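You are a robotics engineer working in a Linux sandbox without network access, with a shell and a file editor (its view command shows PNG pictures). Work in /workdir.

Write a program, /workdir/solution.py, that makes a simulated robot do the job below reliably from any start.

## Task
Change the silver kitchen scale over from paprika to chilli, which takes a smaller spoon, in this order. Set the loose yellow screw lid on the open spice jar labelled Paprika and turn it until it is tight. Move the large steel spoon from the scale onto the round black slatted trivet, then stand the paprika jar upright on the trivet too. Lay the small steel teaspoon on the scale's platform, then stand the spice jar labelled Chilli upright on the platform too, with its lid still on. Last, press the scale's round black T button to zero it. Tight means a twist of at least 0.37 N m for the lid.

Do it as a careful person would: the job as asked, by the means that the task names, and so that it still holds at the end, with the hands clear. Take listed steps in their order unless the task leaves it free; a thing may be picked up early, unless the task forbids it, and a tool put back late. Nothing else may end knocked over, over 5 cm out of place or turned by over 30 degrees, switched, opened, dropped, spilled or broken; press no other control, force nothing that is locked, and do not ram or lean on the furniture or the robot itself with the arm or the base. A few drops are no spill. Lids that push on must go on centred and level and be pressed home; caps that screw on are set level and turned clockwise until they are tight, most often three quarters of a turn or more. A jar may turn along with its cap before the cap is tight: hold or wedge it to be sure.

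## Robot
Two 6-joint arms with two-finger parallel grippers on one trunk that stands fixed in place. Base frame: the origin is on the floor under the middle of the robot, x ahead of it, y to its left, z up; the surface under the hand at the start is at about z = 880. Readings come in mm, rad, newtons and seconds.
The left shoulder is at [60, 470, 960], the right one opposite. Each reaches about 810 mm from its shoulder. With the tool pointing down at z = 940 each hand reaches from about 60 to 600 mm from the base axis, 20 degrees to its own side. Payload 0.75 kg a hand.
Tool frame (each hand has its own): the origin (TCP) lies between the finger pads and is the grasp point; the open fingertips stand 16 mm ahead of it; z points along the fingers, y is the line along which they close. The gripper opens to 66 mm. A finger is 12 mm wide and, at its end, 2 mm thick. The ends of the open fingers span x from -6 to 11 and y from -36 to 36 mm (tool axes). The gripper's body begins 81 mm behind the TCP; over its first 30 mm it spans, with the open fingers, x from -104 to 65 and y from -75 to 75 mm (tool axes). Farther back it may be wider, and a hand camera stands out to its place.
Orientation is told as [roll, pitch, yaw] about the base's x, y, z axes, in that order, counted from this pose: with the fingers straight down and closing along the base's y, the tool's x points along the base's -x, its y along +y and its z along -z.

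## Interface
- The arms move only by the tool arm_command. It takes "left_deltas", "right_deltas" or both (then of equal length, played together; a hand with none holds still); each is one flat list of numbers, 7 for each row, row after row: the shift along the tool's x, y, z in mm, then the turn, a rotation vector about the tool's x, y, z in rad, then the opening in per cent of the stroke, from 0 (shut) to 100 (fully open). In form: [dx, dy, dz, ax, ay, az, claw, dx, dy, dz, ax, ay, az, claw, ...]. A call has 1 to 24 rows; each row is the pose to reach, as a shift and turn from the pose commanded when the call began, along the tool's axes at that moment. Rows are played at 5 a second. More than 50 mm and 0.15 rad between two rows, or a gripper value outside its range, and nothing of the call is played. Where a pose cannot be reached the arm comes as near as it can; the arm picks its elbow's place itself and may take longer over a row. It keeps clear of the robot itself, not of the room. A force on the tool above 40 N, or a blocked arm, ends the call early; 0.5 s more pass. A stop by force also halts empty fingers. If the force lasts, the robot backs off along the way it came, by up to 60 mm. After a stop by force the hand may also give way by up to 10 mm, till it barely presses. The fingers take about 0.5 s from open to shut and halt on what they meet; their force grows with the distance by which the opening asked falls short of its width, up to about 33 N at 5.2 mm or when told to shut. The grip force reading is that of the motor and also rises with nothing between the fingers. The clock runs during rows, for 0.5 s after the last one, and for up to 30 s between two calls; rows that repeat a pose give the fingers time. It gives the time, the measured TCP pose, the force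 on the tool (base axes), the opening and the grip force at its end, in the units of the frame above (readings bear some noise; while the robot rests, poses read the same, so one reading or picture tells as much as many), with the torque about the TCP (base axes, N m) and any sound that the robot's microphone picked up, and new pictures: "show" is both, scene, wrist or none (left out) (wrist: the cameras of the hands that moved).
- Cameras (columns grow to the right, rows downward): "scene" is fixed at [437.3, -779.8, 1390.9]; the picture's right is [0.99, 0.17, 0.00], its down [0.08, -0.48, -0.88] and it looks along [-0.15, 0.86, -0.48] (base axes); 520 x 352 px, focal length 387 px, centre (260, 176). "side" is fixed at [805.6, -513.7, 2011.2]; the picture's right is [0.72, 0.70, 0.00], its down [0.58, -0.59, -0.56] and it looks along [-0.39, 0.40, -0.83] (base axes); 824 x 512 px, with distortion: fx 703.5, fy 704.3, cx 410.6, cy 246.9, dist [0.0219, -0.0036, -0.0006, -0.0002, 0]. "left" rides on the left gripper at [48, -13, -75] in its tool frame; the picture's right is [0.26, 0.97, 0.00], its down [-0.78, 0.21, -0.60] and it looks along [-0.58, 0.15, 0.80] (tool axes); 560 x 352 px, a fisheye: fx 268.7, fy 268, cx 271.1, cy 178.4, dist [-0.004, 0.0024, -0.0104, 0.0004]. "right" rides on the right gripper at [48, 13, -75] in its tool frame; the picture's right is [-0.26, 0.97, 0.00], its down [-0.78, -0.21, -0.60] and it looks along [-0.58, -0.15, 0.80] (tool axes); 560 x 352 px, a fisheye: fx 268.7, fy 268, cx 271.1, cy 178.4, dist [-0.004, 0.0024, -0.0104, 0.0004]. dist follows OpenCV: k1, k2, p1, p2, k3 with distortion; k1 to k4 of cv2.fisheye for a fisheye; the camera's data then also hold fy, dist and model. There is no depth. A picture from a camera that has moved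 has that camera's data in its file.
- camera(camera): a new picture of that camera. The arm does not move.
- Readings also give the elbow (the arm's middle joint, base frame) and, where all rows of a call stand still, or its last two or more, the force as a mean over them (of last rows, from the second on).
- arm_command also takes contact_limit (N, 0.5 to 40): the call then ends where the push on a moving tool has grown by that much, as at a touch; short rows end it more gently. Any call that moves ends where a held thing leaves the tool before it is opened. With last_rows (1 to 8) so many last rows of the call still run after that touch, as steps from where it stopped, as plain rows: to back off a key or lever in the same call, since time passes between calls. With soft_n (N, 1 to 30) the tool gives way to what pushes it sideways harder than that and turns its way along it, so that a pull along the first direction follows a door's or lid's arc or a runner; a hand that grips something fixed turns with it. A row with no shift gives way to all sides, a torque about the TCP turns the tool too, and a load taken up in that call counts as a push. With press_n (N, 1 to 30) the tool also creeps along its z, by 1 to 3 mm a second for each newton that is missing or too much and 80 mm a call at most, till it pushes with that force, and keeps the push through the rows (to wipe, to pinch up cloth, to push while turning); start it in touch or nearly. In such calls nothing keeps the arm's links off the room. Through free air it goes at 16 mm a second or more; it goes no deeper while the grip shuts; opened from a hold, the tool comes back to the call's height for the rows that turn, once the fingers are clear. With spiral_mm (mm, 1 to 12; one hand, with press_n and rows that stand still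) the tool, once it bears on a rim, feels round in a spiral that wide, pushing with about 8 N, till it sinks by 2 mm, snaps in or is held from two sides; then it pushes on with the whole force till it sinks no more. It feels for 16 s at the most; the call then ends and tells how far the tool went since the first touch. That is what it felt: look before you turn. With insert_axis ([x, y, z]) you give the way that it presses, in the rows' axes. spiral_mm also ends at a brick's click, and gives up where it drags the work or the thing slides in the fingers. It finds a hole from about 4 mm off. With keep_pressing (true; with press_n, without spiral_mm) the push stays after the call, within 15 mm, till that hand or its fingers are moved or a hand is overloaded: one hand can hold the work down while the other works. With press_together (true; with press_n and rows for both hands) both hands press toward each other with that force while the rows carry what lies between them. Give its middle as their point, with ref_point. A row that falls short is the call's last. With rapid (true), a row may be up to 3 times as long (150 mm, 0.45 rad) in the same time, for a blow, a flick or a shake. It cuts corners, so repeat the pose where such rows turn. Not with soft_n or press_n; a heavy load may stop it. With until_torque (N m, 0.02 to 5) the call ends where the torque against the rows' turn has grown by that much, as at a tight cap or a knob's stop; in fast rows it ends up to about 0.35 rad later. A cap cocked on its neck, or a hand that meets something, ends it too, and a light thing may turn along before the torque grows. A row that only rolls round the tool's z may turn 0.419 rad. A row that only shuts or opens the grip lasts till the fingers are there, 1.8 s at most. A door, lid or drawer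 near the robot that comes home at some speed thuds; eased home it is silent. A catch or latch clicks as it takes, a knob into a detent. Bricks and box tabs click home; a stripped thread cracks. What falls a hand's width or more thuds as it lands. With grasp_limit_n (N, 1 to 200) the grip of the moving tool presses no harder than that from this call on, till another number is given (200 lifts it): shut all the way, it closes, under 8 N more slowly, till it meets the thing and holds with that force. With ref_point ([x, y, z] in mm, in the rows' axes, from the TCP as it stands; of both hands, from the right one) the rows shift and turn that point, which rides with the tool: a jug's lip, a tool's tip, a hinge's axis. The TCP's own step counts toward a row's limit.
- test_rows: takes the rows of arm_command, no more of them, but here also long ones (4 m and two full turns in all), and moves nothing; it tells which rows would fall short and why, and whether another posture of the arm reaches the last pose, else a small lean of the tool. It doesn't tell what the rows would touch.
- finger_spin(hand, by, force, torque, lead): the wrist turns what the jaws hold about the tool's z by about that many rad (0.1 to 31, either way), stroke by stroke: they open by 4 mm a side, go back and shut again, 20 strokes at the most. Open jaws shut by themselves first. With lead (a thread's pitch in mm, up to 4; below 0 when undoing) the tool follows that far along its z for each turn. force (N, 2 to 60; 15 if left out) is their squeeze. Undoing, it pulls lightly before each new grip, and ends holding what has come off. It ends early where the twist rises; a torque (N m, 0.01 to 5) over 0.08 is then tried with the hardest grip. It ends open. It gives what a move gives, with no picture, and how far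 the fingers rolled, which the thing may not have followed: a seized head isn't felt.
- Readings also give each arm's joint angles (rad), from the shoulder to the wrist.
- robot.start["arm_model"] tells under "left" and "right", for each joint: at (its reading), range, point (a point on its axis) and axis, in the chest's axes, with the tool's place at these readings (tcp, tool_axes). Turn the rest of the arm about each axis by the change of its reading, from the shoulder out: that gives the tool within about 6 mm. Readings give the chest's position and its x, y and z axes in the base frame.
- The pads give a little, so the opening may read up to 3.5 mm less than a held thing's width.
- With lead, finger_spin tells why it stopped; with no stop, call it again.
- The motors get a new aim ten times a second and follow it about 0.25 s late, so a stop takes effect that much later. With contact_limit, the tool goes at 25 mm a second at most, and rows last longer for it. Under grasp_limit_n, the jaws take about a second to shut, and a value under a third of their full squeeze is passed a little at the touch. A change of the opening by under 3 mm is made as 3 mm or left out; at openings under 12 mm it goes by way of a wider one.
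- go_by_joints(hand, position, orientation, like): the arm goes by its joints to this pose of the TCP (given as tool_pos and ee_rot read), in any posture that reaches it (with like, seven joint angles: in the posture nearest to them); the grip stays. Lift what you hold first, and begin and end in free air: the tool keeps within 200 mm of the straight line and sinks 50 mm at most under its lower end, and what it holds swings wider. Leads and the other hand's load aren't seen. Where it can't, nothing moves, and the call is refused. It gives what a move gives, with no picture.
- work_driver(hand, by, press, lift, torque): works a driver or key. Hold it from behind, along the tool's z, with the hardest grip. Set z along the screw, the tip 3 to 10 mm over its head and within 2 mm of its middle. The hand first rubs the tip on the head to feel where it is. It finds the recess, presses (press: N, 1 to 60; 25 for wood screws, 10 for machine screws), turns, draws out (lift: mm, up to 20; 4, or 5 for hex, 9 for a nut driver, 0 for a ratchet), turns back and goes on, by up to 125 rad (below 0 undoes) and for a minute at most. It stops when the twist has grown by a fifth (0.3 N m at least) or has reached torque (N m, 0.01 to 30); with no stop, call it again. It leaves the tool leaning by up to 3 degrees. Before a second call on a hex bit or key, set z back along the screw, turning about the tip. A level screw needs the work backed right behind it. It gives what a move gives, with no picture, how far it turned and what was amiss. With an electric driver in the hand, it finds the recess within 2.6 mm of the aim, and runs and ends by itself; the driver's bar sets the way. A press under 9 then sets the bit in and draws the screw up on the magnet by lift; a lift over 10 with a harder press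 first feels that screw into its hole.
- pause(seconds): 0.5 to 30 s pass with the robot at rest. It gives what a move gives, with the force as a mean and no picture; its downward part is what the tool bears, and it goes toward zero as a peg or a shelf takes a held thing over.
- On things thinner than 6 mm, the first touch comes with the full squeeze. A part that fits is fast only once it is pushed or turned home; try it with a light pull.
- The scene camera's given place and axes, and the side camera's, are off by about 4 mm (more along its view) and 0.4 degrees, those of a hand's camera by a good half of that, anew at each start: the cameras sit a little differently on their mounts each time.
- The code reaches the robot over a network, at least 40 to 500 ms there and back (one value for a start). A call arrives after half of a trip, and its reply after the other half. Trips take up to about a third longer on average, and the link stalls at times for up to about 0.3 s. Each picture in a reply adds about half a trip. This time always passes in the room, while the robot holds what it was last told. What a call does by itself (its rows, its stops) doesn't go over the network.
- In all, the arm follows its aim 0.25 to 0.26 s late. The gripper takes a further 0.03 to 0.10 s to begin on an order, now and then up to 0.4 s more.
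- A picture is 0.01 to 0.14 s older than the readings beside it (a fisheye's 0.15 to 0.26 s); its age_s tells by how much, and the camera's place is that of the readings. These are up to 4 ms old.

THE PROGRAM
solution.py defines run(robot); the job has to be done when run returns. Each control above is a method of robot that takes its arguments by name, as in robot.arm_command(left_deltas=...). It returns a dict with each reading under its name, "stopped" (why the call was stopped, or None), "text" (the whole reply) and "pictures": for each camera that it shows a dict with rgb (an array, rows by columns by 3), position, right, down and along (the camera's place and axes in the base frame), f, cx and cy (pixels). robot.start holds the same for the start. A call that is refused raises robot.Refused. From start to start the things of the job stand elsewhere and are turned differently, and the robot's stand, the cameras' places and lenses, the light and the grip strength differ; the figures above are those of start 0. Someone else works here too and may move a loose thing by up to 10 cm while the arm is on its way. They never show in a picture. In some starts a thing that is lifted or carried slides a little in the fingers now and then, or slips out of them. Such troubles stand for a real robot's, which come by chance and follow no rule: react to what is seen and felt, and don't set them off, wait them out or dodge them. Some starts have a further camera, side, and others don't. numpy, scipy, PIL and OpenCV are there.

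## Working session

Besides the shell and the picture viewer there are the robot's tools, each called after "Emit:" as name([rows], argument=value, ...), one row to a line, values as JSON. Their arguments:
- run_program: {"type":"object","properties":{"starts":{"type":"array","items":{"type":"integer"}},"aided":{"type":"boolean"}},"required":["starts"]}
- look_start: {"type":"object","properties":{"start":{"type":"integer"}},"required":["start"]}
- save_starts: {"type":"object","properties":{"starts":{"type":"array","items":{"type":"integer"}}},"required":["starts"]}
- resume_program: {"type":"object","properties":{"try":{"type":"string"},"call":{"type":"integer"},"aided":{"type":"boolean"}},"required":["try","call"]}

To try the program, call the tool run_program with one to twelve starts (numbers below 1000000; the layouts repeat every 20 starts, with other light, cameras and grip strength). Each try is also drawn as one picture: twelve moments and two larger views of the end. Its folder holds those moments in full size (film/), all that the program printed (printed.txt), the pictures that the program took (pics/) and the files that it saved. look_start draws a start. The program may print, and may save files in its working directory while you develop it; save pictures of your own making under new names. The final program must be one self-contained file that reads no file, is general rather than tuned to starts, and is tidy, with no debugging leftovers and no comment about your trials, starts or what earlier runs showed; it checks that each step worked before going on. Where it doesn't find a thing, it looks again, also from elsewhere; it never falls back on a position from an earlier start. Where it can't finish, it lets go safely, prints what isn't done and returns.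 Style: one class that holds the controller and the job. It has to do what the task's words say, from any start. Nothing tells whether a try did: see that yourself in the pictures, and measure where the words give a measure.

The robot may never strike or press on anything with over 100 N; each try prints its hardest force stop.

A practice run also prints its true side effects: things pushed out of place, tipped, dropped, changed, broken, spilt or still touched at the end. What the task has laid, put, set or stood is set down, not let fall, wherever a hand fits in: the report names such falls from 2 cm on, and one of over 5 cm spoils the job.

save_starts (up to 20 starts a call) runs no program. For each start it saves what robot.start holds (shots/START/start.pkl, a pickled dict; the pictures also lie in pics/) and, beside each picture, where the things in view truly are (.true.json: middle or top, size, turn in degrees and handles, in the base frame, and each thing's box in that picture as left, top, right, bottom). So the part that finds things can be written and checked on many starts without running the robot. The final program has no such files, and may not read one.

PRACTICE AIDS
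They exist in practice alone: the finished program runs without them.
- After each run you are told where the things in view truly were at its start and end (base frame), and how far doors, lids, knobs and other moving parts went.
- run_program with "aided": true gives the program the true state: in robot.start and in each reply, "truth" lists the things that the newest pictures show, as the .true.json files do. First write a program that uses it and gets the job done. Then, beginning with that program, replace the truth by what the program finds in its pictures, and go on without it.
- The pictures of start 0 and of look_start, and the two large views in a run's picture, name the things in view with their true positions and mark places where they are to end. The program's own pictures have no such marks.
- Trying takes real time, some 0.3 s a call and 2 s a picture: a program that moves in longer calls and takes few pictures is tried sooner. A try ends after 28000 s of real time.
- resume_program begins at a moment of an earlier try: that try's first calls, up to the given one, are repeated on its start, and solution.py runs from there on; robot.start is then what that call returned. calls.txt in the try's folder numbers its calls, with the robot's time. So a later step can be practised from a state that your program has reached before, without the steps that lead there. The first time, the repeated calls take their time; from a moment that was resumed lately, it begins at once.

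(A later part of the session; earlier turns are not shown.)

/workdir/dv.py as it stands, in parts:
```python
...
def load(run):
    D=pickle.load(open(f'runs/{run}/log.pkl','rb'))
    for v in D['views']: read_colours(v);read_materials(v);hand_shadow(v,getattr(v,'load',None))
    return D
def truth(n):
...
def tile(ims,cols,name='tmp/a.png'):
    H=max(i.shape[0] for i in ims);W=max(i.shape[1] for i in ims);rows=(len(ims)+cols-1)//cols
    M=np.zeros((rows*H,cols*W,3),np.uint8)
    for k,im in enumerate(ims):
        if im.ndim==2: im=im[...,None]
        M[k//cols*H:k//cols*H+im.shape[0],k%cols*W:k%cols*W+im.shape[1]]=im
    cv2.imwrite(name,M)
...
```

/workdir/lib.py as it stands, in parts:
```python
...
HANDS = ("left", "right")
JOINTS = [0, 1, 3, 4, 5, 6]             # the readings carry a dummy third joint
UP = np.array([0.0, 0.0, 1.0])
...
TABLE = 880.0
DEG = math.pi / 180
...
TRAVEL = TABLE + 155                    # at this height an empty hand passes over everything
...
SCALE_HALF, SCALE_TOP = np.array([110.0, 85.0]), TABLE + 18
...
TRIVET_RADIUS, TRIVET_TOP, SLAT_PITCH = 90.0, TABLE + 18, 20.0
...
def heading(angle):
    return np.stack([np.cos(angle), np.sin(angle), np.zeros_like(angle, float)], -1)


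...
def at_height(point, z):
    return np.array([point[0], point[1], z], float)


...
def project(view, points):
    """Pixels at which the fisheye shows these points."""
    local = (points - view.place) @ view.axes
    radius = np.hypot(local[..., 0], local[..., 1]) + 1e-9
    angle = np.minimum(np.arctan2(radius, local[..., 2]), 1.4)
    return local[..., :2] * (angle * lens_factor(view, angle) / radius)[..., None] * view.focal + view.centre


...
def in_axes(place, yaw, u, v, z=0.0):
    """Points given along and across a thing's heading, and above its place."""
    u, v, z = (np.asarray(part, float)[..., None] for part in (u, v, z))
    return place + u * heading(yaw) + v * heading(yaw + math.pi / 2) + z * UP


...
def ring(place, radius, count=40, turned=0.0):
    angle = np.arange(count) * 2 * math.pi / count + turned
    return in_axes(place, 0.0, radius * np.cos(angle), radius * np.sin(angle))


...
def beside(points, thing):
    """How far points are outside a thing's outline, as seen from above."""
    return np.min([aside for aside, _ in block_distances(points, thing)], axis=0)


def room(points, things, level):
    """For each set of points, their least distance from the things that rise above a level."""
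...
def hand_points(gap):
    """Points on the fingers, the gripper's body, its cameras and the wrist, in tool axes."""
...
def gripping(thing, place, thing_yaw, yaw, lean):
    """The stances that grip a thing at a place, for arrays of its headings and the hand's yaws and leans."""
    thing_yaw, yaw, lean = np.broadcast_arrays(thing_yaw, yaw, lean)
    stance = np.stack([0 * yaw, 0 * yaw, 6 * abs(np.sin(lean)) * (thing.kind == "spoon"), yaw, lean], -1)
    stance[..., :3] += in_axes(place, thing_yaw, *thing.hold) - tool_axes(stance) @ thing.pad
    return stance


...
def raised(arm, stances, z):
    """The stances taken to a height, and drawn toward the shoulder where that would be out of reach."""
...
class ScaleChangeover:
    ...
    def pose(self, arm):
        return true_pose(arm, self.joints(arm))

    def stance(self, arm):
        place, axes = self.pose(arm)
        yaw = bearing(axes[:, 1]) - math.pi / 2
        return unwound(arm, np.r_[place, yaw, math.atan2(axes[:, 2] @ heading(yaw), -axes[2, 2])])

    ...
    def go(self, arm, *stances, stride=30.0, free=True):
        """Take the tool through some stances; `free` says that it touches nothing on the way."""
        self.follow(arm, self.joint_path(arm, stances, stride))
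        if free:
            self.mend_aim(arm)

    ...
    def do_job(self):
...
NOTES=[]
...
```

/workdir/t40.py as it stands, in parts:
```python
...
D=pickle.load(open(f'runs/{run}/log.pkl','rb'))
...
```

```bash
cd /workdir; cat > mc.py <<'EOF'
# planning Monte Carlo: ideal arms, ideal sight; python3 mc.py first last [mix]
from dv import *
import sys, io, contextlib, lib
START=pickle.load(open('shots/0/start.pkl','rb'))
class Rb:
    start=START
    class Refused(Exception): pass
KEY={'scale':'kitchen scale','trivet':'trivet','lid':'lid','chilli jar':'chilli','paprika jar':'paprika','large spoon':'spoon','teaspoon':'teaspoon'}
def layout(n):
    T=truth(n);L={}
    for name,k in KEY.items():
        c,y=T[k]
        z={'scale':SCALE_TOP,'trivet':TRIVET_TOP,'paprika jar':SCALE_TOP,'large spoon':SCALE_TOP}.get(name,TABLE)
        L[name]=[at_height(c,z),0.0 if name=='scale' else y]
    L['counter']=[np.array([L['scale'][0][0]-220,0,TABLE]),0.0]
    return L
class Mock(ScaleChangeover):
    def __init__(s,L,rng,mover):
        s.q={h:np.array(START[h+'_joint angles'])[JOINTS] for h in HANDS};s.L=L;s.rng=rng;s.mover=mover;s.rows=0;s.events=[];s.least=(99,'');s.high=0;s.legs=0
        super().__init__(Rb)
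        s.now=dict(START);s.now['left_moment']=[0,0,0]
    def joints(s,a): return s.q[a.hand]
    def true_things(s,*out):
        r=[]
        for t in s.things:
            if t.name in s.L and s.L[t.name] and not any(t is o for o in out) and not any(t is a.held for a in s.arms.values()):
                c=copy.copy(t);c.place,c.yaw=s.L[t.name];r.append(c)
        return r
    def follow(s,a,path):
        a.parked=False;s.rows+=len(path)+4
        T=[t for t in s.true_things(s.target,s.paprika if s.target is s.lid or s.screwing else None) if t.kind not in('counter','scale','trivet')]
        for q in path:
            s.q[a.hand]=q;p,R=s.pose(a);pts=hand_points(s.gap(a))
            if a.load is not None: pts=np.vstack([pts,a.load])
            for t in T:
                d=float(room(p+pts@R.T,[t],0))
                if d<s.least[0]: s.least=(round(d,1),t.name+'/'+str(s.target and s.target.name))
    target=None;screwing=False
    def mend_aim(s,a): pass
    def set_claw(s,a,claw,force=200):
        a.claw=claw;s.rows+=5
    def gap(s,a):
        if a.claw>0: return .66*a.claw
        return np.mean(a.held.width) if a.held else 38.0
    def touch_down(s,a,st,push=1.1,depth=15): s.go(a,st);return -1.0
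    def snap(s,a,picture=None): return None
    look=snap
    def locate(s,t,views,anywhere=False):
        if not s.L.get(t.name): return False
        t.place,t.yaw=s.L[t.name][0]+np.r_[s.rng.normal(0,.7,2),0],s.L[t.name][1];t.lost=False;return True
    def survey(s):
        s.counter.place,s.counter.yaw=s.L['counter']
        for t in s.things[2:]: s.locate(t,None)
        s.clutter.place,s.clutter.yaw=in_axes(s.counter.place,0,SCALE_HALF[0]-beside(s.scale.place,s.counter),0,25),0.0
    def shove(s,t):
        for _ in range(100):
            p,y=s.L[t.name];d=s.rng.uniform(40,100)*heading(np.array(s.rng.uniform(0,7)));pose=np.r_[p+d,y+s.rng.normal(0,.25)]
            sk=in_axes(pose[:3],pose[3],*t.skin.T)
            if room(sk,s.true_things(t),p[2])>4 and beside(sk,s.counter).max()<0 and beside(sk,s.clutter).min()>0 and (p[2]==TABLE or beside(pose[:3],s.scale)<-35):
                s.L[t.name]=[pose[:3],pose[3]];s.events.append('shove %s %s'%(t.name,pose[:2].round()));return
    def pick(s,a,t,st):
        s.target=t;s.legs+=1
        if s.mover and s.rng.random()<s.mover: s.mover=0;s.shove(t)
        super().pick(a,t,st)
    def plan_carry(s,a,g):
        r=super().plan_carry(a,g)
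        if a.held is not s.lid: s.high=max(s.high,r[:,2].max()-r[0,2]+0)
        return r
    def set_down(s,a,st,pose):
        s.L[a.held.name]=[pose[:3]+np.r_[s.rng.normal(0,1.5,2),0],pose[3]+s.rng.normal(0,.02)];super().set_down(a,st,pose)
    def seat_lid(s,a,seat,yaw,lean):
        s.go(a,gripping(s.lid,seat,0.0,yaw,lean));s.L['lid']=None
    def tighten_lid(s):
        s.screwing=True;super().tighten_lid();s.screwing=False
    def screw_down(s,a,first):
        s.now['left_moment']=[0,0,0]
        for yaw in first-np.arange(0,271,15)*DEG: s.go(a,gripping(s.lid,s.paprika.place+87*UP,0.0,yaw,0.0))
        s.go(a,raised(a,s.stance(a),TRAVEL+20))
lib.read_steel=lambda v,*a:v
lib.shows_trivet=lambda *a:True
lib.shows_zero=lambda *a:True
lib.fit_disc=lambda v,i,p,r,s:(p,1.0)
lib.fit_spoon=lambda v,size,p,y,whole=True:(1.0,p,y)
LAY=[layout(n) for n in range(20)]
def mixed(rng):
    while True:
        base=LAY[rng.integers(20)];L=copy.deepcopy(base);m=Mock(L,rng,0);m.counter.place,m.counter.yaw=L['counter']
        for name in ('trivet','chilli jar','teaspoon','paprika jar','large spoon'):
            o=LAY[rng.integers(20)];sh=base['scale'][0]-o['scale'][0]
            L[name]=[o[name][0]+sh+np.r_[rng.normal(0,12 if name in('paprika jar','large spoon') else 22,2),0],o[name][1]+(rng.uniform(0,7) if name=='trivet' else rng.normal(0,.1))]
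        ok=True;TT=m.true_things()
        for t in TT:
            if t.kind in('counter','scale'): continue
            sk=ring(t.place-18*UP,90) if t.kind=='trivet' else in_axes(t.place,t.yaw,*t.skin.T)
            ok&=room(sk,[o for o in TT if o is not t],sk[:,2].min())>(20 if t.kind!='trivet' else 15) and beside(sk,m.counter).max()<-2
            if t.name in('paprika jar','large spoon'): ok&=beside(t.place,[o for o in TT if o.kind=='scale'][0])<-20
        if ok: return L
def one(seed,mix,verbose=False):
    rng=np.random.default_rng(seed);L=mixed(rng) if mix else copy.deepcopy(LAY[seed%20]);L0=copy.deepcopy(L)
    m=Mock(L,rng,0.25);o=io.StringIO();NOTES.clear()
    with contextlib.redirect_stdout(o): m.do_job()
    out=o.getvalue().strip().split('\n')
    sb=[l[9:] for l in out[:-1] if 'has moved' not in l]
    bad=out[-1]!='the job is done'
    print(seed,'FAIL' if bad else 'ok','legs',m.legs,'least',m.least,'high %d'%m.high,m.events,sorted(set(sb)),out[-1][:50] if bad else '',flush=True)
    if verbose: print({k:(v[0][:2].round(),round(np.degrees(v[1]))) for k,v in L0.items()});print(out)
    return m
if __name__=='__main__':
    for seed in range(int(sys.argv[1]),int(sys.argv[2])): one(seed,len(sys.argv)>3,int(sys.argv[2])-int(sys.argv[1])==1)
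EOF
time python3 mc.py 0 4
```

```text
0 ok legs 9 least (13.5, 'large spoon/paprika jar') high 31 ['shove paprika jar [285.  71.]'] [] 
1 ok legs 7 least (13.1, 'large spoon/paprika jar') high 78 [] [] 
2 ok legs 8 least (12.8, 'teaspoon/chilli jar') high 36 ['shove large spoon [385. -59.]'] [] 
3 ok legs 8 least (12.1, 'teaspoon/chilli jar') high 31 ['shove teaspoon [258. 280.]'] [] 
real	0m39.271s
user	0m38.022s
sys	0m0.667s
```

```bash
cd /workdir; mkdir -p mcdir; cp lib.py dv.py mc.py mcdir/; ln -sfn ../shots mcdir/shots; cd mcdir; (OMP_NUM_THREADS=1 OPENBLAS_NUM_THREADS=1 nohup sh -c 'python3 mc.py 1000 1150 mix > mix.txt 2>&1; python3 mc.py 4 100 > plain.txt 2>&1' >/dev/null 2>&1 &); echo started
```

```text
started
```

Emit:
run_program(starts=[305,306,307,308,309,329])

```text
start 305: the program ran to its end; ended at 500 s after 274 calls; force stops 0; side effects: none; picture: runs/019_start305/film.png
truly, at the start (base frame, mm): spice jar middle [362.0, 177.0, 948.0], turned -35.0 degrees; spoon middle [487.0, 194.0, 907.0], turned 93.0 degrees; trivet middle [283.0, -200.0, 889.0], turned -20.0 degrees; teaspoon middle [253.0, 174.0, 887.0], turned -111.0 degrees; kitchen scale pan top [438.0, 200.0, 898.0], turned -90.0 degrees; spice jar middle [295.0, -13.0, 930.0], turned 112.0 degrees; kitchen scale tare button middle [334.0, 145.0, 899.0], slid to -0.0 (shut 0.0, open 2.0); lid middle [295.0, -13.0, 974.0], turned 112.0 degrees; kitchen scale middle [420.0, 200.0, 889.0], turned -90.0 degrees; lid middle [280.0, 70.0, 889.0], turned -90.0 degrees; steel stone dish middle [555.0, 440.0, 895.0], turned -90.0 degrees; pitted cherry middle [664.0, 7.0, 916.0], turned 8.0 degrees; pitted cherry middle [670.0, -16.0, 916.0], turned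 37.0 degrees; pitted cherry middle [665.0, 34.0, 916.0], turned 70.0 degrees; pitted cherry middle [682.0, 56.0, 916.0], turned -13.0 degrees
truly, at the end (base frame, mm): spice jar middle [300.0, -216.0, 948.0], turned 42.0 degrees; spoon middle [263.0, -196.0, 907.0], turned -110.0 degrees; trivet middle [283.0, -200.0, 889.0], turned -20.0 degrees; teaspoon middle [430.0, 186.0, 905.0], turned -45.0 degrees; kitchen scale pan top [438.0, 200.0, 898.0], turned -90.0 degrees; spice jar middle [453.0, 220.0, 948.0], turned 141.0 degrees; kitchen scale tare button middle [334.0, 145.0, 899.0], slid to -0.0 (shut 0.0, open 2.0); lid middle [300.0, -216.0, 993.0], turned 111.0 degrees; lid middle [453.0, 220.0, 992.0], turned 141.0 degrees; kitchen scale middle [420.0, 200.0, 889.0], turned -90.0 degrees; cherry stone middle [544.0, 436.0, 887.0], turned -43.0 degrees; cherry stone middle [543.0, 448.0, 887.0], turned -90.0 degrees; cherry stone middle [554.0, 418.0, 887.0], turned -168.0 degrees; steel stone dish middle [555.0, 440.0, 895.0], turned -90.0 degrees; cherry stone middle [554.0, 431.0, 887.0], turned 145.0 degrees; cherry stone middle [555.0, 444.0, 887.0], turned 98.0 degrees
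truly, parts that move: kitchen scale tare button slides from 0 (shut) to 2 (open) mm: -0 at the start, -0 to 2 on the way, -0 at the end
the job is done

start 306: the program ran to its end; ended at 586 s after 313 calls; force stops 0; side effects: spice paprika tipped; picture: runs/019_start306/film.png
truly, at the start (base frame, mm): spice jar middle [417.0, 188.0, 948.0], turned -62.0 degrees; spoon middle [422.0, 282.0, 907.0], turned -167.0 degrees; trivet middle [280.0, -186.0, 889.0], turned -89.0 degrees; teaspoon middle [267.0, 312.0, 887.0], turned 99.0 degrees; kitchen scale pan top [438.0, 250.0, 898.0], turned -90.0 degrees; spice jar middle [428.0, 14.0, 930.0], turned 17.0 degrees; kitchen scale tare button middle [334.0, 195.0, 899.0], slid to -0.0 (shut 0.0, open 2.0); lid middle [428.0, 14.0, 974.0], turned 17.0 degrees; kitchen scale middle [420.0, 250.0, 889.0], turned -90.0 degrees; lid middle [280.0, 120.0, 889.0], turned -90.0 degrees; steel stone dish middle [555.0, 490.0, 895.0], turned -90.0 degrees; pitted cherry middle [664.0, 57.0, 916.0], turned 8.0 degrees; pitted cherry middle [670.0, 34.0, 916.0], turned 37.0 degrees; pitted cherry middle [687.0, 80.0, 916.0], turned -64.0 degrees; pitted cherry middle [712.0, 120.0, 916.0], turned -104.0 degrees
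truly, at the end (base frame, mm): spice jar middle [277.0, -139.0, 919.0], turned -23.0 degrees; spoon middle [285.0, -206.0, 907.0], turned 0.0 degrees; trivet middle [280.0, -186.0, 889.0], turned -89.0 degrees; teaspoon middle [267.0, 312.0, 887.0], turned 99.0 degrees; kitchen scale pan top [438.0, 250.0, 898.0], turned -90.0 degrees; spice jar middle [428.0, 14.0, 930.0], turned 17.0 degrees; kitchen scale tare button middle [334.0, 195.0, 899.0], slid to -0.0 (shut 0.0, open 2.0); lid middle [259.0, -180.0, 920.0], turned -22.0 degrees; kitchen scale middle [420.0, 250.0, 889.0], turned -90.0 degrees; cherry stone middle [544.0, 474.0, 887.0], turned 4.0 degrees; cherry stone middle [544.0, 486.0, 887.0], turned -43.0 degrees; cherry stone middle [554.0, 468.0, 887.0], turned -168.0 degrees; cherry stone middle [543.0, 498.0, 887.0], turned -90.0 degrees; cherry stone middle [554.0, 481.0, 887.0], turned 145.0 degrees; steel stone dish middle [555.0, 490.0, 895.0], turned -90.0 degrees; cherry stone middle [555.0, 494.0, 887.0], turned 98.0 degrees
truly, parts that move: kitchen scale tare button slides from 0 (shut) to 2 (open) mm: -0 at the start, -0 to -0 on the way, -0 at the end
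setback: the paprika jar is nowhere to be seen
setback: the paprika jar is nowhere to be seen
setback: the paprika jar is nowhere to be seen
setback: the paprika jar is nowhere to be seen
not done: stand the paprika jar on the trivet; lay the teaspoon on the scale; stand the chilli jar on the scale; zero the scale

start 307: the program ran to its end; ended at 490 s after 244 calls; force stops 0; side effects: none; picture: runs/019_start307/film.png
truly, at the start (base frame, mm): spice jar middle [379.0, 209.0, 948.0], turned 153.0 degrees; spoon middle [408.0, 277.0, 907.0], turned -1.0 degrees; trivet middle [326.0, -109.0, 889.0], turned -5.0 degrees; teaspoon middle [230.0, 260.0, 887.0], turned -87.0 degrees; kitchen scale pan top [438.0, 250.0, 898.0], turned -90.0 degrees; spice jar middle [407.0, 67.0, 930.0], turned 10.0 degrees; kitchen scale tare button middle [334.0, 195.0, 899.0], slid to -0.0 (shut 0.0, open 2.0); kitchen scale middle [420.0, 250.0, 889.0], turned -90.0 degrees; beef short rib middle [456.0, -667.0, 907.0], turned 10.0 degrees; lid middle [280.0, 120.0, 889.0], turned -90.0 degrees; lid middle [407.0, 67.0, 974.0], turned 10.0 degrees; cherry stone middle [544.0, 475.0, 887.0], turned 4.0 degrees; cherry stone middle [554.0, 468.0, 887.0], turned -168.0 degrees; steel stone dish middle [555.0, 490.0, 895.0], turned -90.0 degrees; beef short rib middle [470.0, -750.0, 907.0], turned 12.0 degrees; white enamel dish middle [470.0, -750.0, 902.0], turned -78.0 degrees
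truly, at the end (base frame, mm): spice jar middle [345.0, -121.0, 948.0], turned 107.0 degrees; spoon middle [304.0, -114.0, 907.0], turned -97.0 degrees; trivet middle [326.0, -109.0, 889.0], turned -5.0 degrees; teaspoon middle [451.0, 259.0, 905.0], turned -45.0 degrees; kitchen scale pan top [438.0, 250.0, 898.0], turned -90.0 degrees; spice jar middle [424.0, 229.0, 948.0], turned 25.0 degrees; kitchen scale tare button middle [334.0, 195.0, 899.0], slid to -0.0 (shut 0.0, open 2.0); lid middle [424.0, 229.0, 992.0], turned 25.0 degrees; lid middle [345.0, -121.0, 993.0], turned -6.0 degrees; kitchen scale middle [420.0, 250.0, 889.0], turned -90.0 degrees; cherry stone middle [544.0, 475.0, 887.0], turned 4.0 degrees; cherry stone middle [554.0, 468.0, 887.0], turned -168.0 degrees; cherry stone middle [543.0, 498.0, 887.0], turned -90.0 degrees; steel stone dish middle [555.0, 490.0, 895.0], turned -90.0 degrees; beef short rib middle [456.0, -667.0, 907.0], turned 10.0 degrees; lime middle [650.0, -344.0, 924.0], turned -87.0 degrees
truly, parts that move: kitchen scale tare button slides from 0 (shut) to 2 (open) mm: -0 at the start, -0 to 2 on the way, -0 at the end
the job is done

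start 308: the program ran to its end; ended at 491 s after 290 calls; force stops 0; side effects: none; picture: runs/019_start308/film.png
truly, at the start (base frame, mm): spice jar middle [365.0, 201.0, 948.0], turned 76.0 degrees; spoon middle [421.0, 290.0, 907.0], turned -161.0 degrees; trivet middle [291.0, -241.0, 889.0], turned 74.0 degrees; teaspoon middle [254.0, 346.0, 887.0], turned 70.0 degrees; kitchen scale pan top [438.0, 250.0, 898.0], turned -90.0 degrees; spice jar middle [302.0, -30.0, 930.0], turned 71.0 degrees; kitchen scale tare button middle [334.0, 195.0, 899.0], slid to -0.0 (shut 0.0, open 2.0); kitchen scale middle [420.0, 250.0, 889.0], turned -90.0 degrees; lid middle [280.0, 120.0, 889.0], turned -90.0 degrees; lid middle [302.0, -30.0, 974.0], turned 71.0 degrees; beef short rib middle [456.0, -667.0, 907.0], turned 10.0 degrees; steel stone dish middle [555.0, 490.0, 895.0], turned -90.0 degrees; beef short rib middle [470.0, -750.0, 907.0], turned 12.0 degrees; white enamel dish middle [470.0, -750.0, 902.0], turned -78.0 degrees; pitted cherry middle [665.0, 85.0, 916.0], turned 70.0 degrees; pitted cherry middle [682.0, 107.0, 916.0], turned -13.0 degrees
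truly, at the end (base frame, mm): spice jar middle [296.0, -265.0, 948.0], turned 17.0 degrees; spoon middle [298.0, -220.0, 907.0], turned -16.0 degrees; trivet middle [291.0, -241.0, 889.0], turned 74.0 degrees; teaspoon middle [446.0, 266.0, 905.0], turned 134.0 degrees; kitchen scale pan top [438.0, 250.0, 898.0], turned -90.0 degrees; spice jar middle [424.0, 235.0, 948.0], turned 102.0 degrees; kitchen scale tare button middle [334.0, 195.0, 899.0], slid to -0.0 (shut 0.0, open 2.0); lid middle [296.0, -265.0, 993.0], turned 12.0 degrees; lid middle [424.0, 235.0, 992.0], turned 102.0 degrees; kitchen scale middle [420.0, 250.0, 889.0], turned -90.0 degrees; cherry stone middle [543.0, 498.0, 887.0], turned -90.0 degrees; steel stone dish middle [555.0, 490.0, 895.0], turned -90.0 degrees; cherry stone middle [566.0, 498.0, 887.0], turned -121.0 degrees; beef short rib middle [456.0, -667.0, 907.0], turned 10.0 degrees; lime middle [650.0, -344.0, 924.0], turned -87.0 degrees; lime middle [664.0, -421.0, 925.0], turned -90.0 degrees
truly, parts that move: kitchen scale tare button slides from 0 (shut) to 2 (open) mm: -0 at the start, -0 to 2 on the way, -0 at the end
the job is done

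start 309: the program ran to its end; ended at 436 s after 263 calls; force stops 0; side effects: none; picture: runs/019_start309/film.png
truly, at the start (base frame, mm): spice jar middle [402.0, 164.0, 948.0], turned -13.0 degrees; spoon middle [430.0, 250.0, 907.0], turned 0.0 degrees; trivet middle [269.0, -179.0, 889.0], turned 92.0 degrees; teaspoon middle [260.0, 240.0, 887.0], turned -70.0 degrees; kitchen scale pan top [438.0, 200.0, 898.0], turned -90.0 degrees; spice jar middle [225.0, -19.0, 930.0], turned -154.0 degrees; kitchen scale tare button middle [334.0, 145.0, 899.0], slid to -0.0 (shut 0.0, open 2.0); lid middle [225.0, -19.0, 974.0], turned -154.0 degrees; lid middle [280.0, 70.0, 889.0], turned -90.0 degrees; kitchen scale middle [420.0, 200.0, 889.0], turned -90.0 degrees; cherry stone middle [544.0, 424.0, 887.0], turned 4.0 degrees; cherry stone middle [544.0, 436.0, 887.0], turned -43.0 degrees; cherry stone middle [554.0, 418.0, 887.0], turned -168.0 degrees; cherry stone middle [543.0, 448.0, 887.0], turned -90.0 degrees; steel stone dish middle [555.0, 440.0, 895.0], turned -90.0 degrees; cherry stone middle [554.0, 431.0, 887.0], turned 145.0 degrees
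truly, at the end (base frame, mm): spice jar middle [278.0, -152.0, 948.0], turned -67.0 degrees; spoon middle [275.0, -196.0, 907.0], turned 5.0 degrees; trivet middle [269.0, -179.0, 889.0], turned 92.0 degrees; teaspoon middle [453.0, 208.0, 905.0], turned -46.0 degrees; kitchen scale pan top [438.0, 200.0, 898.0], turned -90.0 degrees; spice jar middle [420.0, 184.0, 948.0], turned -123.0 degrees; kitchen scale tare button middle [334.0, 145.0, 899.0], slid to -0.0 (shut 0.0, open 2.0); lid middle [278.0, -152.0, 993.0], turned -102.0 degrees; lid middle [420.0, 184.0, 992.0], turned -123.0 degrees; kitchen scale middle [420.0, 200.0, 889.0], turned -90.0 degrees; cherry stone middle [544.0, 424.0, 887.0], turned 4.0 degrees; cherry stone middle [544.0, 436.0, 887.0], turned -43.0 degrees; cherry stone middle [543.0, 448.0, 887.0], turned -90.0 degrees; cherry stone middle [554.0, 418.0, 887.0], turned -168.0 degrees; steel stone dish middle [555.0, 440.0, 895.0], turned -90.0 degrees; cherry stone middle [554.0, 431.0, 887.0], turned 145.0 degrees
truly, parts that move: kitchen scale tare button slides from 0 (shut) to 2 (open) mm: -0 at the start, -0 to 2 on the way, -0 at the end
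the job is done

start 329: the program ran to its end; ended at 488 s after 302 calls; force stops 0; side effects: none; picture: runs/019_start329/film.png
truly, at the start (base frame, mm): spice jar middle [402.0, 164.0, 948.0], turned -13.0 degrees; spoon middle [430.0, 250.0, 907.0], turned 0.0 degrees; trivet middle [269.0, -179.0, 889.0], turned 92.0 degrees; teaspoon middle [260.0, 240.0, 887.0], turned -70.0 degrees; kitchen scale pan top [438.0, 200.0, 898.0], turned -90.0 degrees; spice jar middle [225.0, -19.0, 930.0], turned -154.0 degrees; kitchen scale tare button middle [334.0, 145.0, 899.0], slid to -0.0 (shut 0.0, open 2.0); lid middle [225.0, -19.0, 974.0], turned -154.0 degrees; kitchen scale middle [420.0, 200.0, 889.0], turned -90.0 degrees; lid middle [280.0, 70.0, 889.0], turned -90.0 degrees; steel stone dish middle [555.0, 440.0, 895.0], turned -90.0 degrees; pitted cherry middle [664.0, 7.0, 916.0], turned 8.0 degrees; pitted cherry middle [670.0, -16.0, 916.0], turned 37.0 degrees; pitted cherry middle [665.0, 34.0, 916.0], turned 70.0 degrees
truly, at the end (base frame, mm): spice jar middle [257.0, -152.0, 948.0], turned -69.0 degrees; spoon middle [274.0, -199.0, 907.0], turned 4.0 degrees; trivet middle [269.0, -179.0, 889.0], turned 92.0 degrees; teaspoon middle [431.0, 185.0, 905.0], turned -46.0 degrees; kitchen scale pan top [438.0, 200.0, 898.0], turned -90.0 degrees; spice jar middle [455.0, 219.0, 948.0], turned -109.0 degrees; kitchen scale tare button middle [334.0, 145.0, 899.0], slid to -0.0 (shut 0.0, open 2.0); lid middle [257.0, -152.0, 993.0], turned -108.0 degrees; lid middle [455.0, 219.0, 992.0], turned -109.0 degrees; kitchen scale middle [420.0, 200.0, 889.0], turned -90.0 degrees; cherry stone middle [544.0, 436.0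, 887.0], turned -43.0 degrees; cherry stone middle [543.0, 448.0, 887.0], turned -90.0 degrees; cherry stone middle [554.0, 418.0, 887.0], turned -168.0 degrees; steel stone dish middle [555.0, 440.0, 895.0], turned -90.0 degrees; cherry stone middle [554.0, 431.0, 887.0], turned 145.0 degrees; cherry stone middle [555.0, 444.0, 887.0], turned 98.0 degrees
truly, parts that move: kitchen scale tare button slides from 0 (shut) to 2 (open) mm: -0 at the start, -0 to 2 on the way, -0 at the end
setback: the right arm stopped short: stopped in row 9 (right hand): the held thing left the tool; the commanded pose is now the measured one
the job is done
```

```bash
cd /workdir; python3 rep.py 019 | grep -v seat | cut -c1-230; grep -n -A22 "DONE move the large" runs/019_start306/notes.txt | cut -c1-170; cat t40.py | head -20
```

```text
== 019_start305
   handle 0.80 1.00 1.00 | touch 0.9 0.3 0.3 -1.6 0.5 -0.8 2.5 0.3 -2.3 3.0 -0.4 -2.7 | gaps 38.6 41.8 8.1 7.8 42.3 6.1 42.0 | maxz 0 0 0 18 35 19 31 | minmatch 36
== 019_start306
   SETBACK the paprika jar is nowhere to be seen
   SETBACK the paprika jar is nowhere to be seen
   SETBACK the paprika jar is nowhere to be seen
   SETBACK the paprika jar is nowhere to be seen
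   handle 0.88 1.00 | touch -0.2 -0.2 0.9 -0.7 1.2 -0.3 3.4 -10.5 | gaps 37.8 41.2 8.1 8.1 42.3 | maxz 19 0 29 19 19 | minmatch 55
== 019_start307
   handle 0.68 1.00 | touch 3.4 10.3 -0.1 -0.8 -0.5 -1.4 1.5 0.0 -1.0 4.2 -0.5 -2.3 | gaps 37.8 41.4 8.4 42.3 6.0 42.3 | maxz 18 0 8 18 18 18 | minmatch 39
== 019_start308
   handle 0.90 0.99 1.00 | touch 0.6 0.1 -0.1 -0.9 3.4 -0.6 4.3 -0.5 -0.9 2.8 0.2 -2.5 | gaps 38.4 42.3 7.8 7.9 42.3 6.1 41.5 | maxz 18 0 0 18 35 18 31 | minmatch 51
== 019_start309
   handle 0.84 0.99 1.00 | touch 1.4 -2.7 0.7 -1.4 4.0 -1.8 3.1 -1.0 -2.4 1.5 -0.5 -3.3 | gaps 37.7 42.2 8.1 7.9 42.0 6.0 41.3 | maxz 18 1 0 18 18 0 18 | minmatch 53
== 019_start329
     !! call 182 t 308.1 ['stopped in row 9 (right hand): the held thing left the tool; the commanded pose is now the measured one']
   SETBACK the right arm stopped short: stopped in row 9 (right hand): the held thing left the tool; the commanded pose is now the measured one
   handle 0.85 0.99 0.98 1.00 | touch 0.4 -2.7 -0.1 -1.8 -0.2 -1.3 16.8 -1.6 2.5 -1.4 -1.5 1.6 -0.5 -3.1 | gaps 37.8 42.2 7.9 7.9 0.0 7.9 41.8 6.2 41.6 | maxz 18 0 0 18 0 0 18 0 32 | minmatch 53
112:DONE move the large spoon to the trivet 309.0
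113-  look 33 right view_of/look_around call 174 t 314.7 n 126 [ 0.2 -0.5 -0. ]
114-    see trivet [33] ['0.75 [ 281.1 -182.1  898. ] -89']
115-LEG paprika jar right [243.7  82.1 948.3  75.   15. ] -> [ 270.9 -157.   966.3   60.    15. ] 0.0s
116-  look 34 right pick/bring call 176 t 318.6 n 68 [ 0.2 -0.3  0.3]
117-    see paprika jar [34] ['2.39 [245.4  82.4 880. ] 0', '2.35 [245.4  82.4 880. ] 0']
118-  look 35 right pick/bring call 178 t 320.7 n 160 [ 0.1 -0.4  0.7]
119-    see paprika jar [35] ['2.26 [245.7  82.7 880. ] 0', '2.26 [245.7  82.7 880. ] 0', '2.26 [245.7  82.8 880. ] 0']
120-    settle 3.0 1 [-0.1 -0.8  0.6]
121-    settle 1.0 4 [ 0.5 -0.3 -1.3]
122-  carry 18 gap 42.3 z 964.0 983.0 mid [259.2 -44.1 982.5  67.   15. ] 0.0s
123-    settle 2.0 1 [ 0.1 -1.3 -1. ]
124-  look 36 right put/bring call 187 t 334.5 n 105 [-0.3 -0.2 -0.2]
125-    rim 31 0.9032258064516129
126-      step 5.0 5.1 [0.1 0.2] [0.1 0.7]
127-      step 2.5 2.9 [0.1 0.1] [-1.   1.4]
128-      step 0.0 -0.9 [-0.4 -0. ] [ 0.2 -0.7]
129-      step -2.5 -2.0 [ 0.2 -0.1] [ 0.5 -0.2]
130-      step -5.0 -4.9 [-0.2  0.3] [ 0.3 -0.1]
131-      step -7.5 -7.3 [ 0.4 -0.4] [0.5 0.2]
132-      step -10.0 -9.7 [0.7 0.4] [0.3 0.3]
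133-      step -12.5 -10.5 [0.7 0.5] [0.2 0.6]
134-  touch -10.5 [0.2 0.6] [-0.8, 0.6, 8.2] gap 41.4
import pickle,sys,numpy as np
np.set_printoptions(precision=1,suppress=True,linewidth=200)
run,h,a,b=sys.argv[1],sys.argv[2],float(sys.argv[3]),float(sys.argv[4])
D=pickle.load(open(f'runs/{run}/log.pkl','rb'))
for c,k,o,st in D['log']:
    if a<=o['clock']<=b:
        s=st[h][0];r=k.get(h+'_deltas');print(o['clock'],len(r)//7 if r else '-',r and round(r[-1]),np.r_[s[:3],np.degrees(s[3:])],st[h][1],'gap',o[h+'_finger_gap'],o[h+'_finger_force'],o[h+'_ft_force'],o['stopped'])
```

View /workdir/runs/019_start306/film.png

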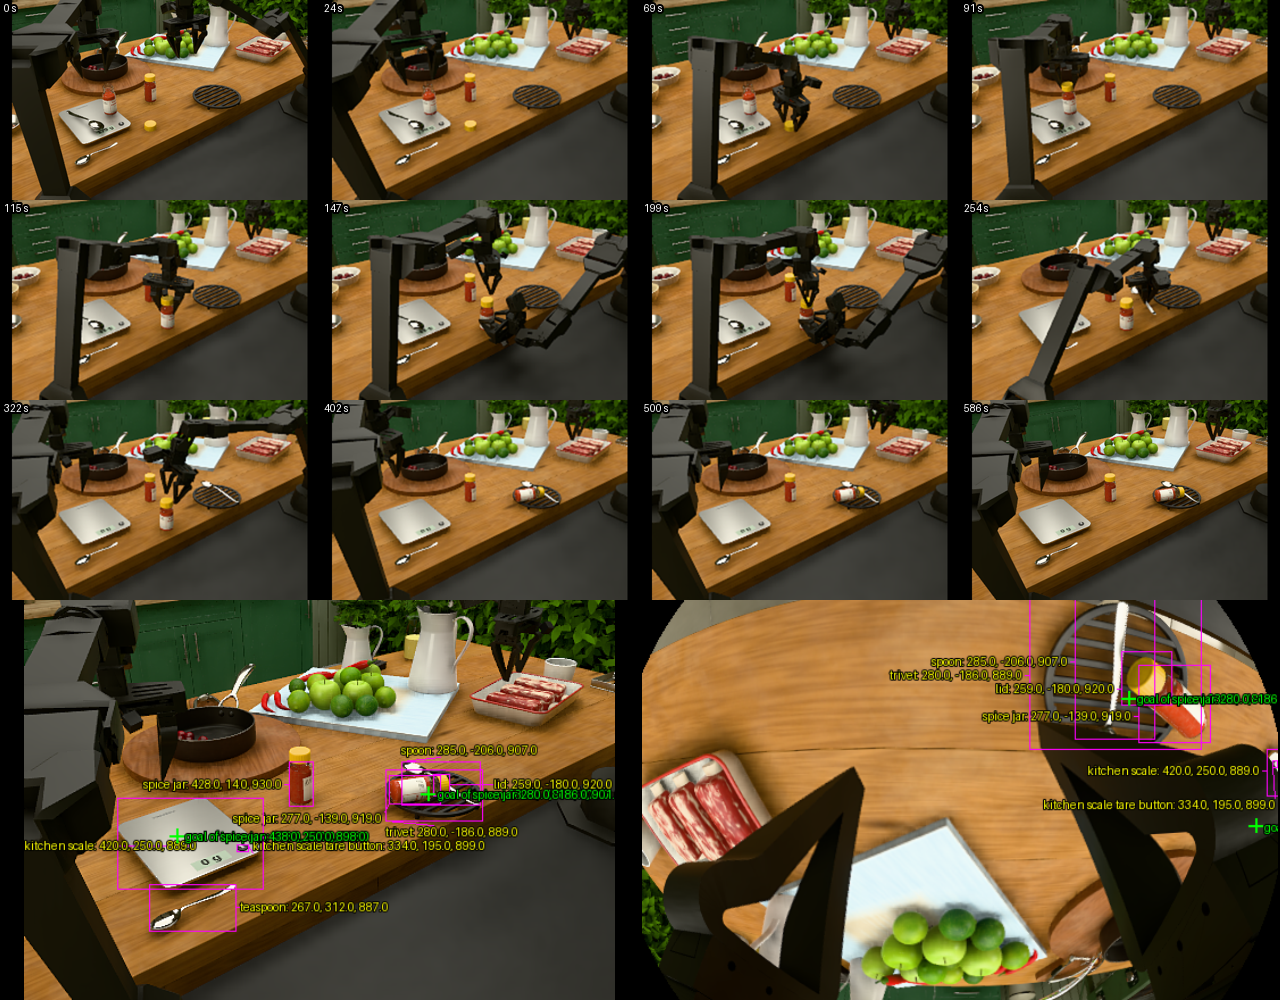

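```bash
cd /workdir; python3 t40.py 019_start306 right 318 365; cat > t48.py <<'EOF'
from dv import *
import sys
ims=[]
for a in sys.argv[1:]:
    run,ids=a.split(':');D=load(run)
    for i in map(int,ids.split(',')):
        v=D['views'][i];im=v.rgb[:,:,::-1].copy()
        if v.load is not None:
            for p in project(v,v.tool[0]+v.load@v.tool[1].T): cv2.circle(im,tuple(p.astype(int)),1,(0,255,0),-1)
        cv2.putText(im,'%s %d'%(run[-3:],i),(5,20),0,.6,(255,255,255),2);ims.append(im)
tile(ims,2)
EOF
python3 t48.py 019_start306:35,36,37; grep -n "right put" runs/019_start30[589]/notes.txt
```

```text
318.6 13 100 [ 239.3   55.9 1051.2   74.8   15.1] None gap 66.1 0.1 [-6.7, -23.3, -11.3] None
320.7 4 100 [ 241.9   67.8 1007.3   75.    15.1] None gap 66.1 0.1 [1.7, 3.5, 6.0] None
322.5 2 100 [ 242.    68.6 1002.    75.    15.1] None gap 66.1 0.1 [0.6, 2.8, 7.2] None
324.1 5 100 [245.5  82.4 948.9  75.2  14.4] None gap 66.1 0.1 [1.6, 2.4, 5.3] None
325.0 2 100 [244.9  83.9 944.5  74.9  14.9] None gap 66.1 0.1 [8.4, 23.1, 2.7] None
326.0 2 100 [245.3  83.2 946.6  75.   14.7] None gap 66.1 0.0 [-1.5, -2.5, -7.0] None
327.0 2 100 [246.3  82.8 947.1  74.9  14.7] None gap 66.1 0.1 [9.3, 24.2, 2.2] None
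328.7 3 0 [246.   82.9 946.5  74.9  14.9] None gap 42.3 24.8 [9.2, 25.3, 3.2] None
333.6 21 0 [ 269.4 -158.7  981.5   60.3   15.2] paprika jar gap 42.0 24.3 [7.4, 12.1, 2.9] None
334.5 2 0 [ 271.  -158.2  983.3   59.6   15.4] paprika jar gap 42.0 24.5 [-5.6, -9.9, -5.6] None
336.0 2 0 [ 271.  -156.2  969.6   60.    15.1] paprika jar gap 41.7 23.8 [0.8, 0.2, 6.9] None
337.0 2 0 [ 269.9 -155.6  967.4   60.4   14.8] paprika jar gap 41.7 23.5 [-0.7, 0.8, 6.6] None
338.0 2 0 [ 271.1 -157.7  963.6   59.9   14.9] paprika jar gap 41.7 23.9 [1.5, 0.9, 5.8] None
338.9 2 0 [ 271.4 -157.2  962.5   59.8   14.9] paprika jar gap 41.7 23.1 [0.2, -1.1, 6.4] None
339.9 2 0 [ 271.2 -157.1  959.6   60.3   15.1] paprika jar gap 41.7 22.9 [-0.7, 2.6, 6.7] None
340.8 2 0 [ 271.4 -156.8  957.2   59.7   15.3] paprika jar gap 41.7 23.5 [-0.3, -2.8, 6.0] None
341.8 2 0 [ 271.2 -156.7  954.8   60.    14.9] paprika jar gap 41.4 22.9 [0.2, -0.3, 8.1] None
342.8 2 0 [ 271.1 -156.4  954.    60.    15. ] paprika jar gap 41.4 22.9 [-0.8, 0.6, 8.2] None
343.7 2 0 [ 271.1 -156.5  953.7   60.    15. ] paprika jar gap 41.4 22.7 [-0.3, 0.5, 7.8] None
345.5 3 100 [ 271.  -156.5  953.6   60.    14.9] paprika jar gap 66.1 0.0 [1.2, 0.3, -0.3] None
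347.7 8 100 [ 255.7 -180.  1049.8   60.2   14.7] None gap 66.1 0.0 [0.1, 1.3, -8.5] None
350.2 6 100 [ 239.  -206.4 1085.    55.7    0.3] None gap 66.1 0.0 [-5.4, -7.2, -6.7] None
354.7 16 100 [ 303.9 -206.5 1083.9  124.8   -0.1] None gap 66.1 0.0 [-9.5, -9.2, -8.7] None
361.1 24 100 [ 217.7 -147.3 1083.6   -6.9    0.1] None gap 66.1 0.0 [-5.9, -13.0, -8.6] None
362.2 3 100 [ 213.7 -145.2 1084.   -12.9    0.2] None gap 66.1 0.2 [-3.8, -11.5, -8.8] None
runs/019_start305/notes.txt:104:  look 31 right put/bring call 176 t 340.0 n 82 [ 0.  -0.3  0.6]
runs/019_start305/notes.txt:124:  look 36 right put/bring call 201 t 385.0 n 162 [-0.3 -0.1  0.1]
runs/019_start308/notes.txt:104:  look 31 right put/bring call 192 t 338.6 n 120 [ 0.7 -0.5 -0.2]
runs/019_start308/notes.txt:124:  look 36 right put/bring call 215 t 379.4 n 113 [0.6 0.1 0.4]
runs/019_start309/notes.txt:104:  look 31 right put/bring call 173 t 302.0 n 143 [-0.2 -0.2 -0.3]
runs/019_start309/notes.txt:124:  look 36 right put/bring call 196 t 338.5 n 111 [-0.4  0.2  0.4]
```

View /workdir/tmp/a.png

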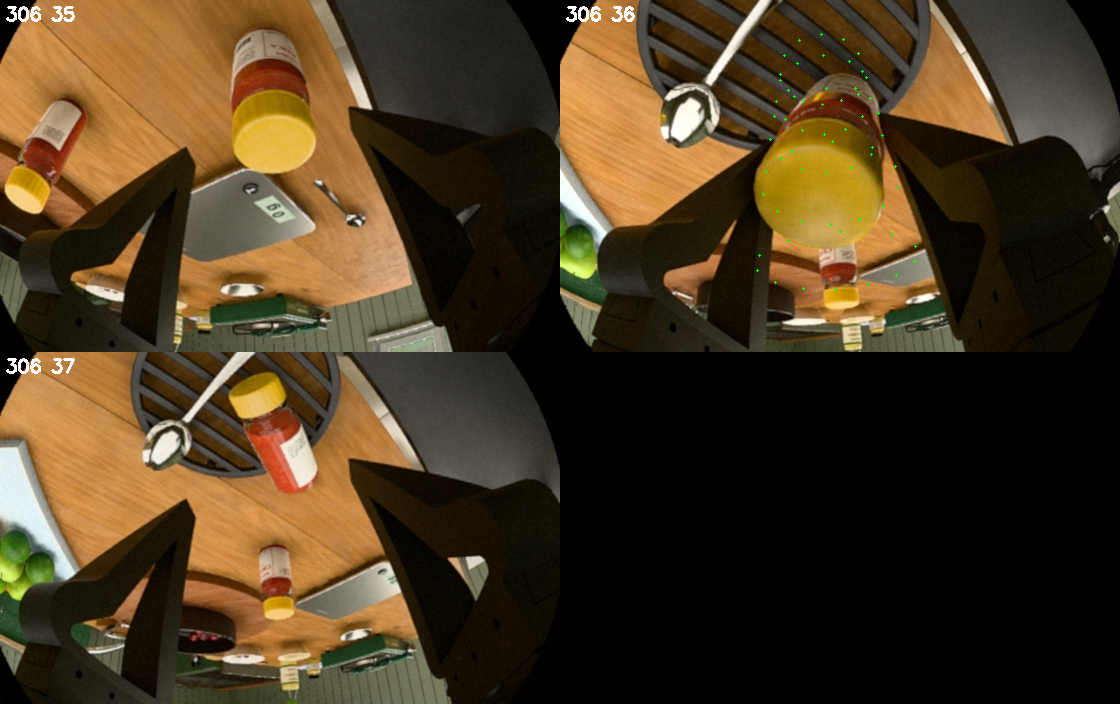

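```bash
cd /workdir; cat mcdir/mix.txt | awk '{print $2}' | sort | uniq -c; cat > t49.py <<'EOF'
# collect views with a held jar
from dv import *
out=[]
for d in sorted(glob.glob('runs/01[0-9]_*')+glob.glob('runs/02*')+glob.glob('runs/009*')):
    try: D=pickle.load(open(d+'/log.pkl','rb'))
    except: continue
    for i,v in enumerate(D['views']):
        if getattr(v,'held',None) and 'jar' in v.held and v.load is not None and 'ut' in v.tag: v.run=d[5:];v.index=i;out.append(v)
pickle.dump(out,open('tmp/heldjars.pkl','wb'));print(len(out))
ims=[]
for v in out[::3][:20]:
    im=v.rgb[:,:,::-1].copy()
    for p in project(v,v.tool[0]+np.vstack([v.load[:12],v.load[-12:]])@v.tool[1].T): cv2.circle(im,tuple(p.astype(int)),2,(0,255,0),-1)
    cv2.putText(im,'%s %d'%(v.run[-3:],v.index),(150,20),0,.6,(255,255,255),2);ims.append(cv2.resize(im[:,130:430],None,fx=.75,fy=.75,interpolation=cv2.INTER_AREA))
tile(ims,5)
EOF
python3 t49.py
```

```text
      3 FAIL
    123 ok
92
```

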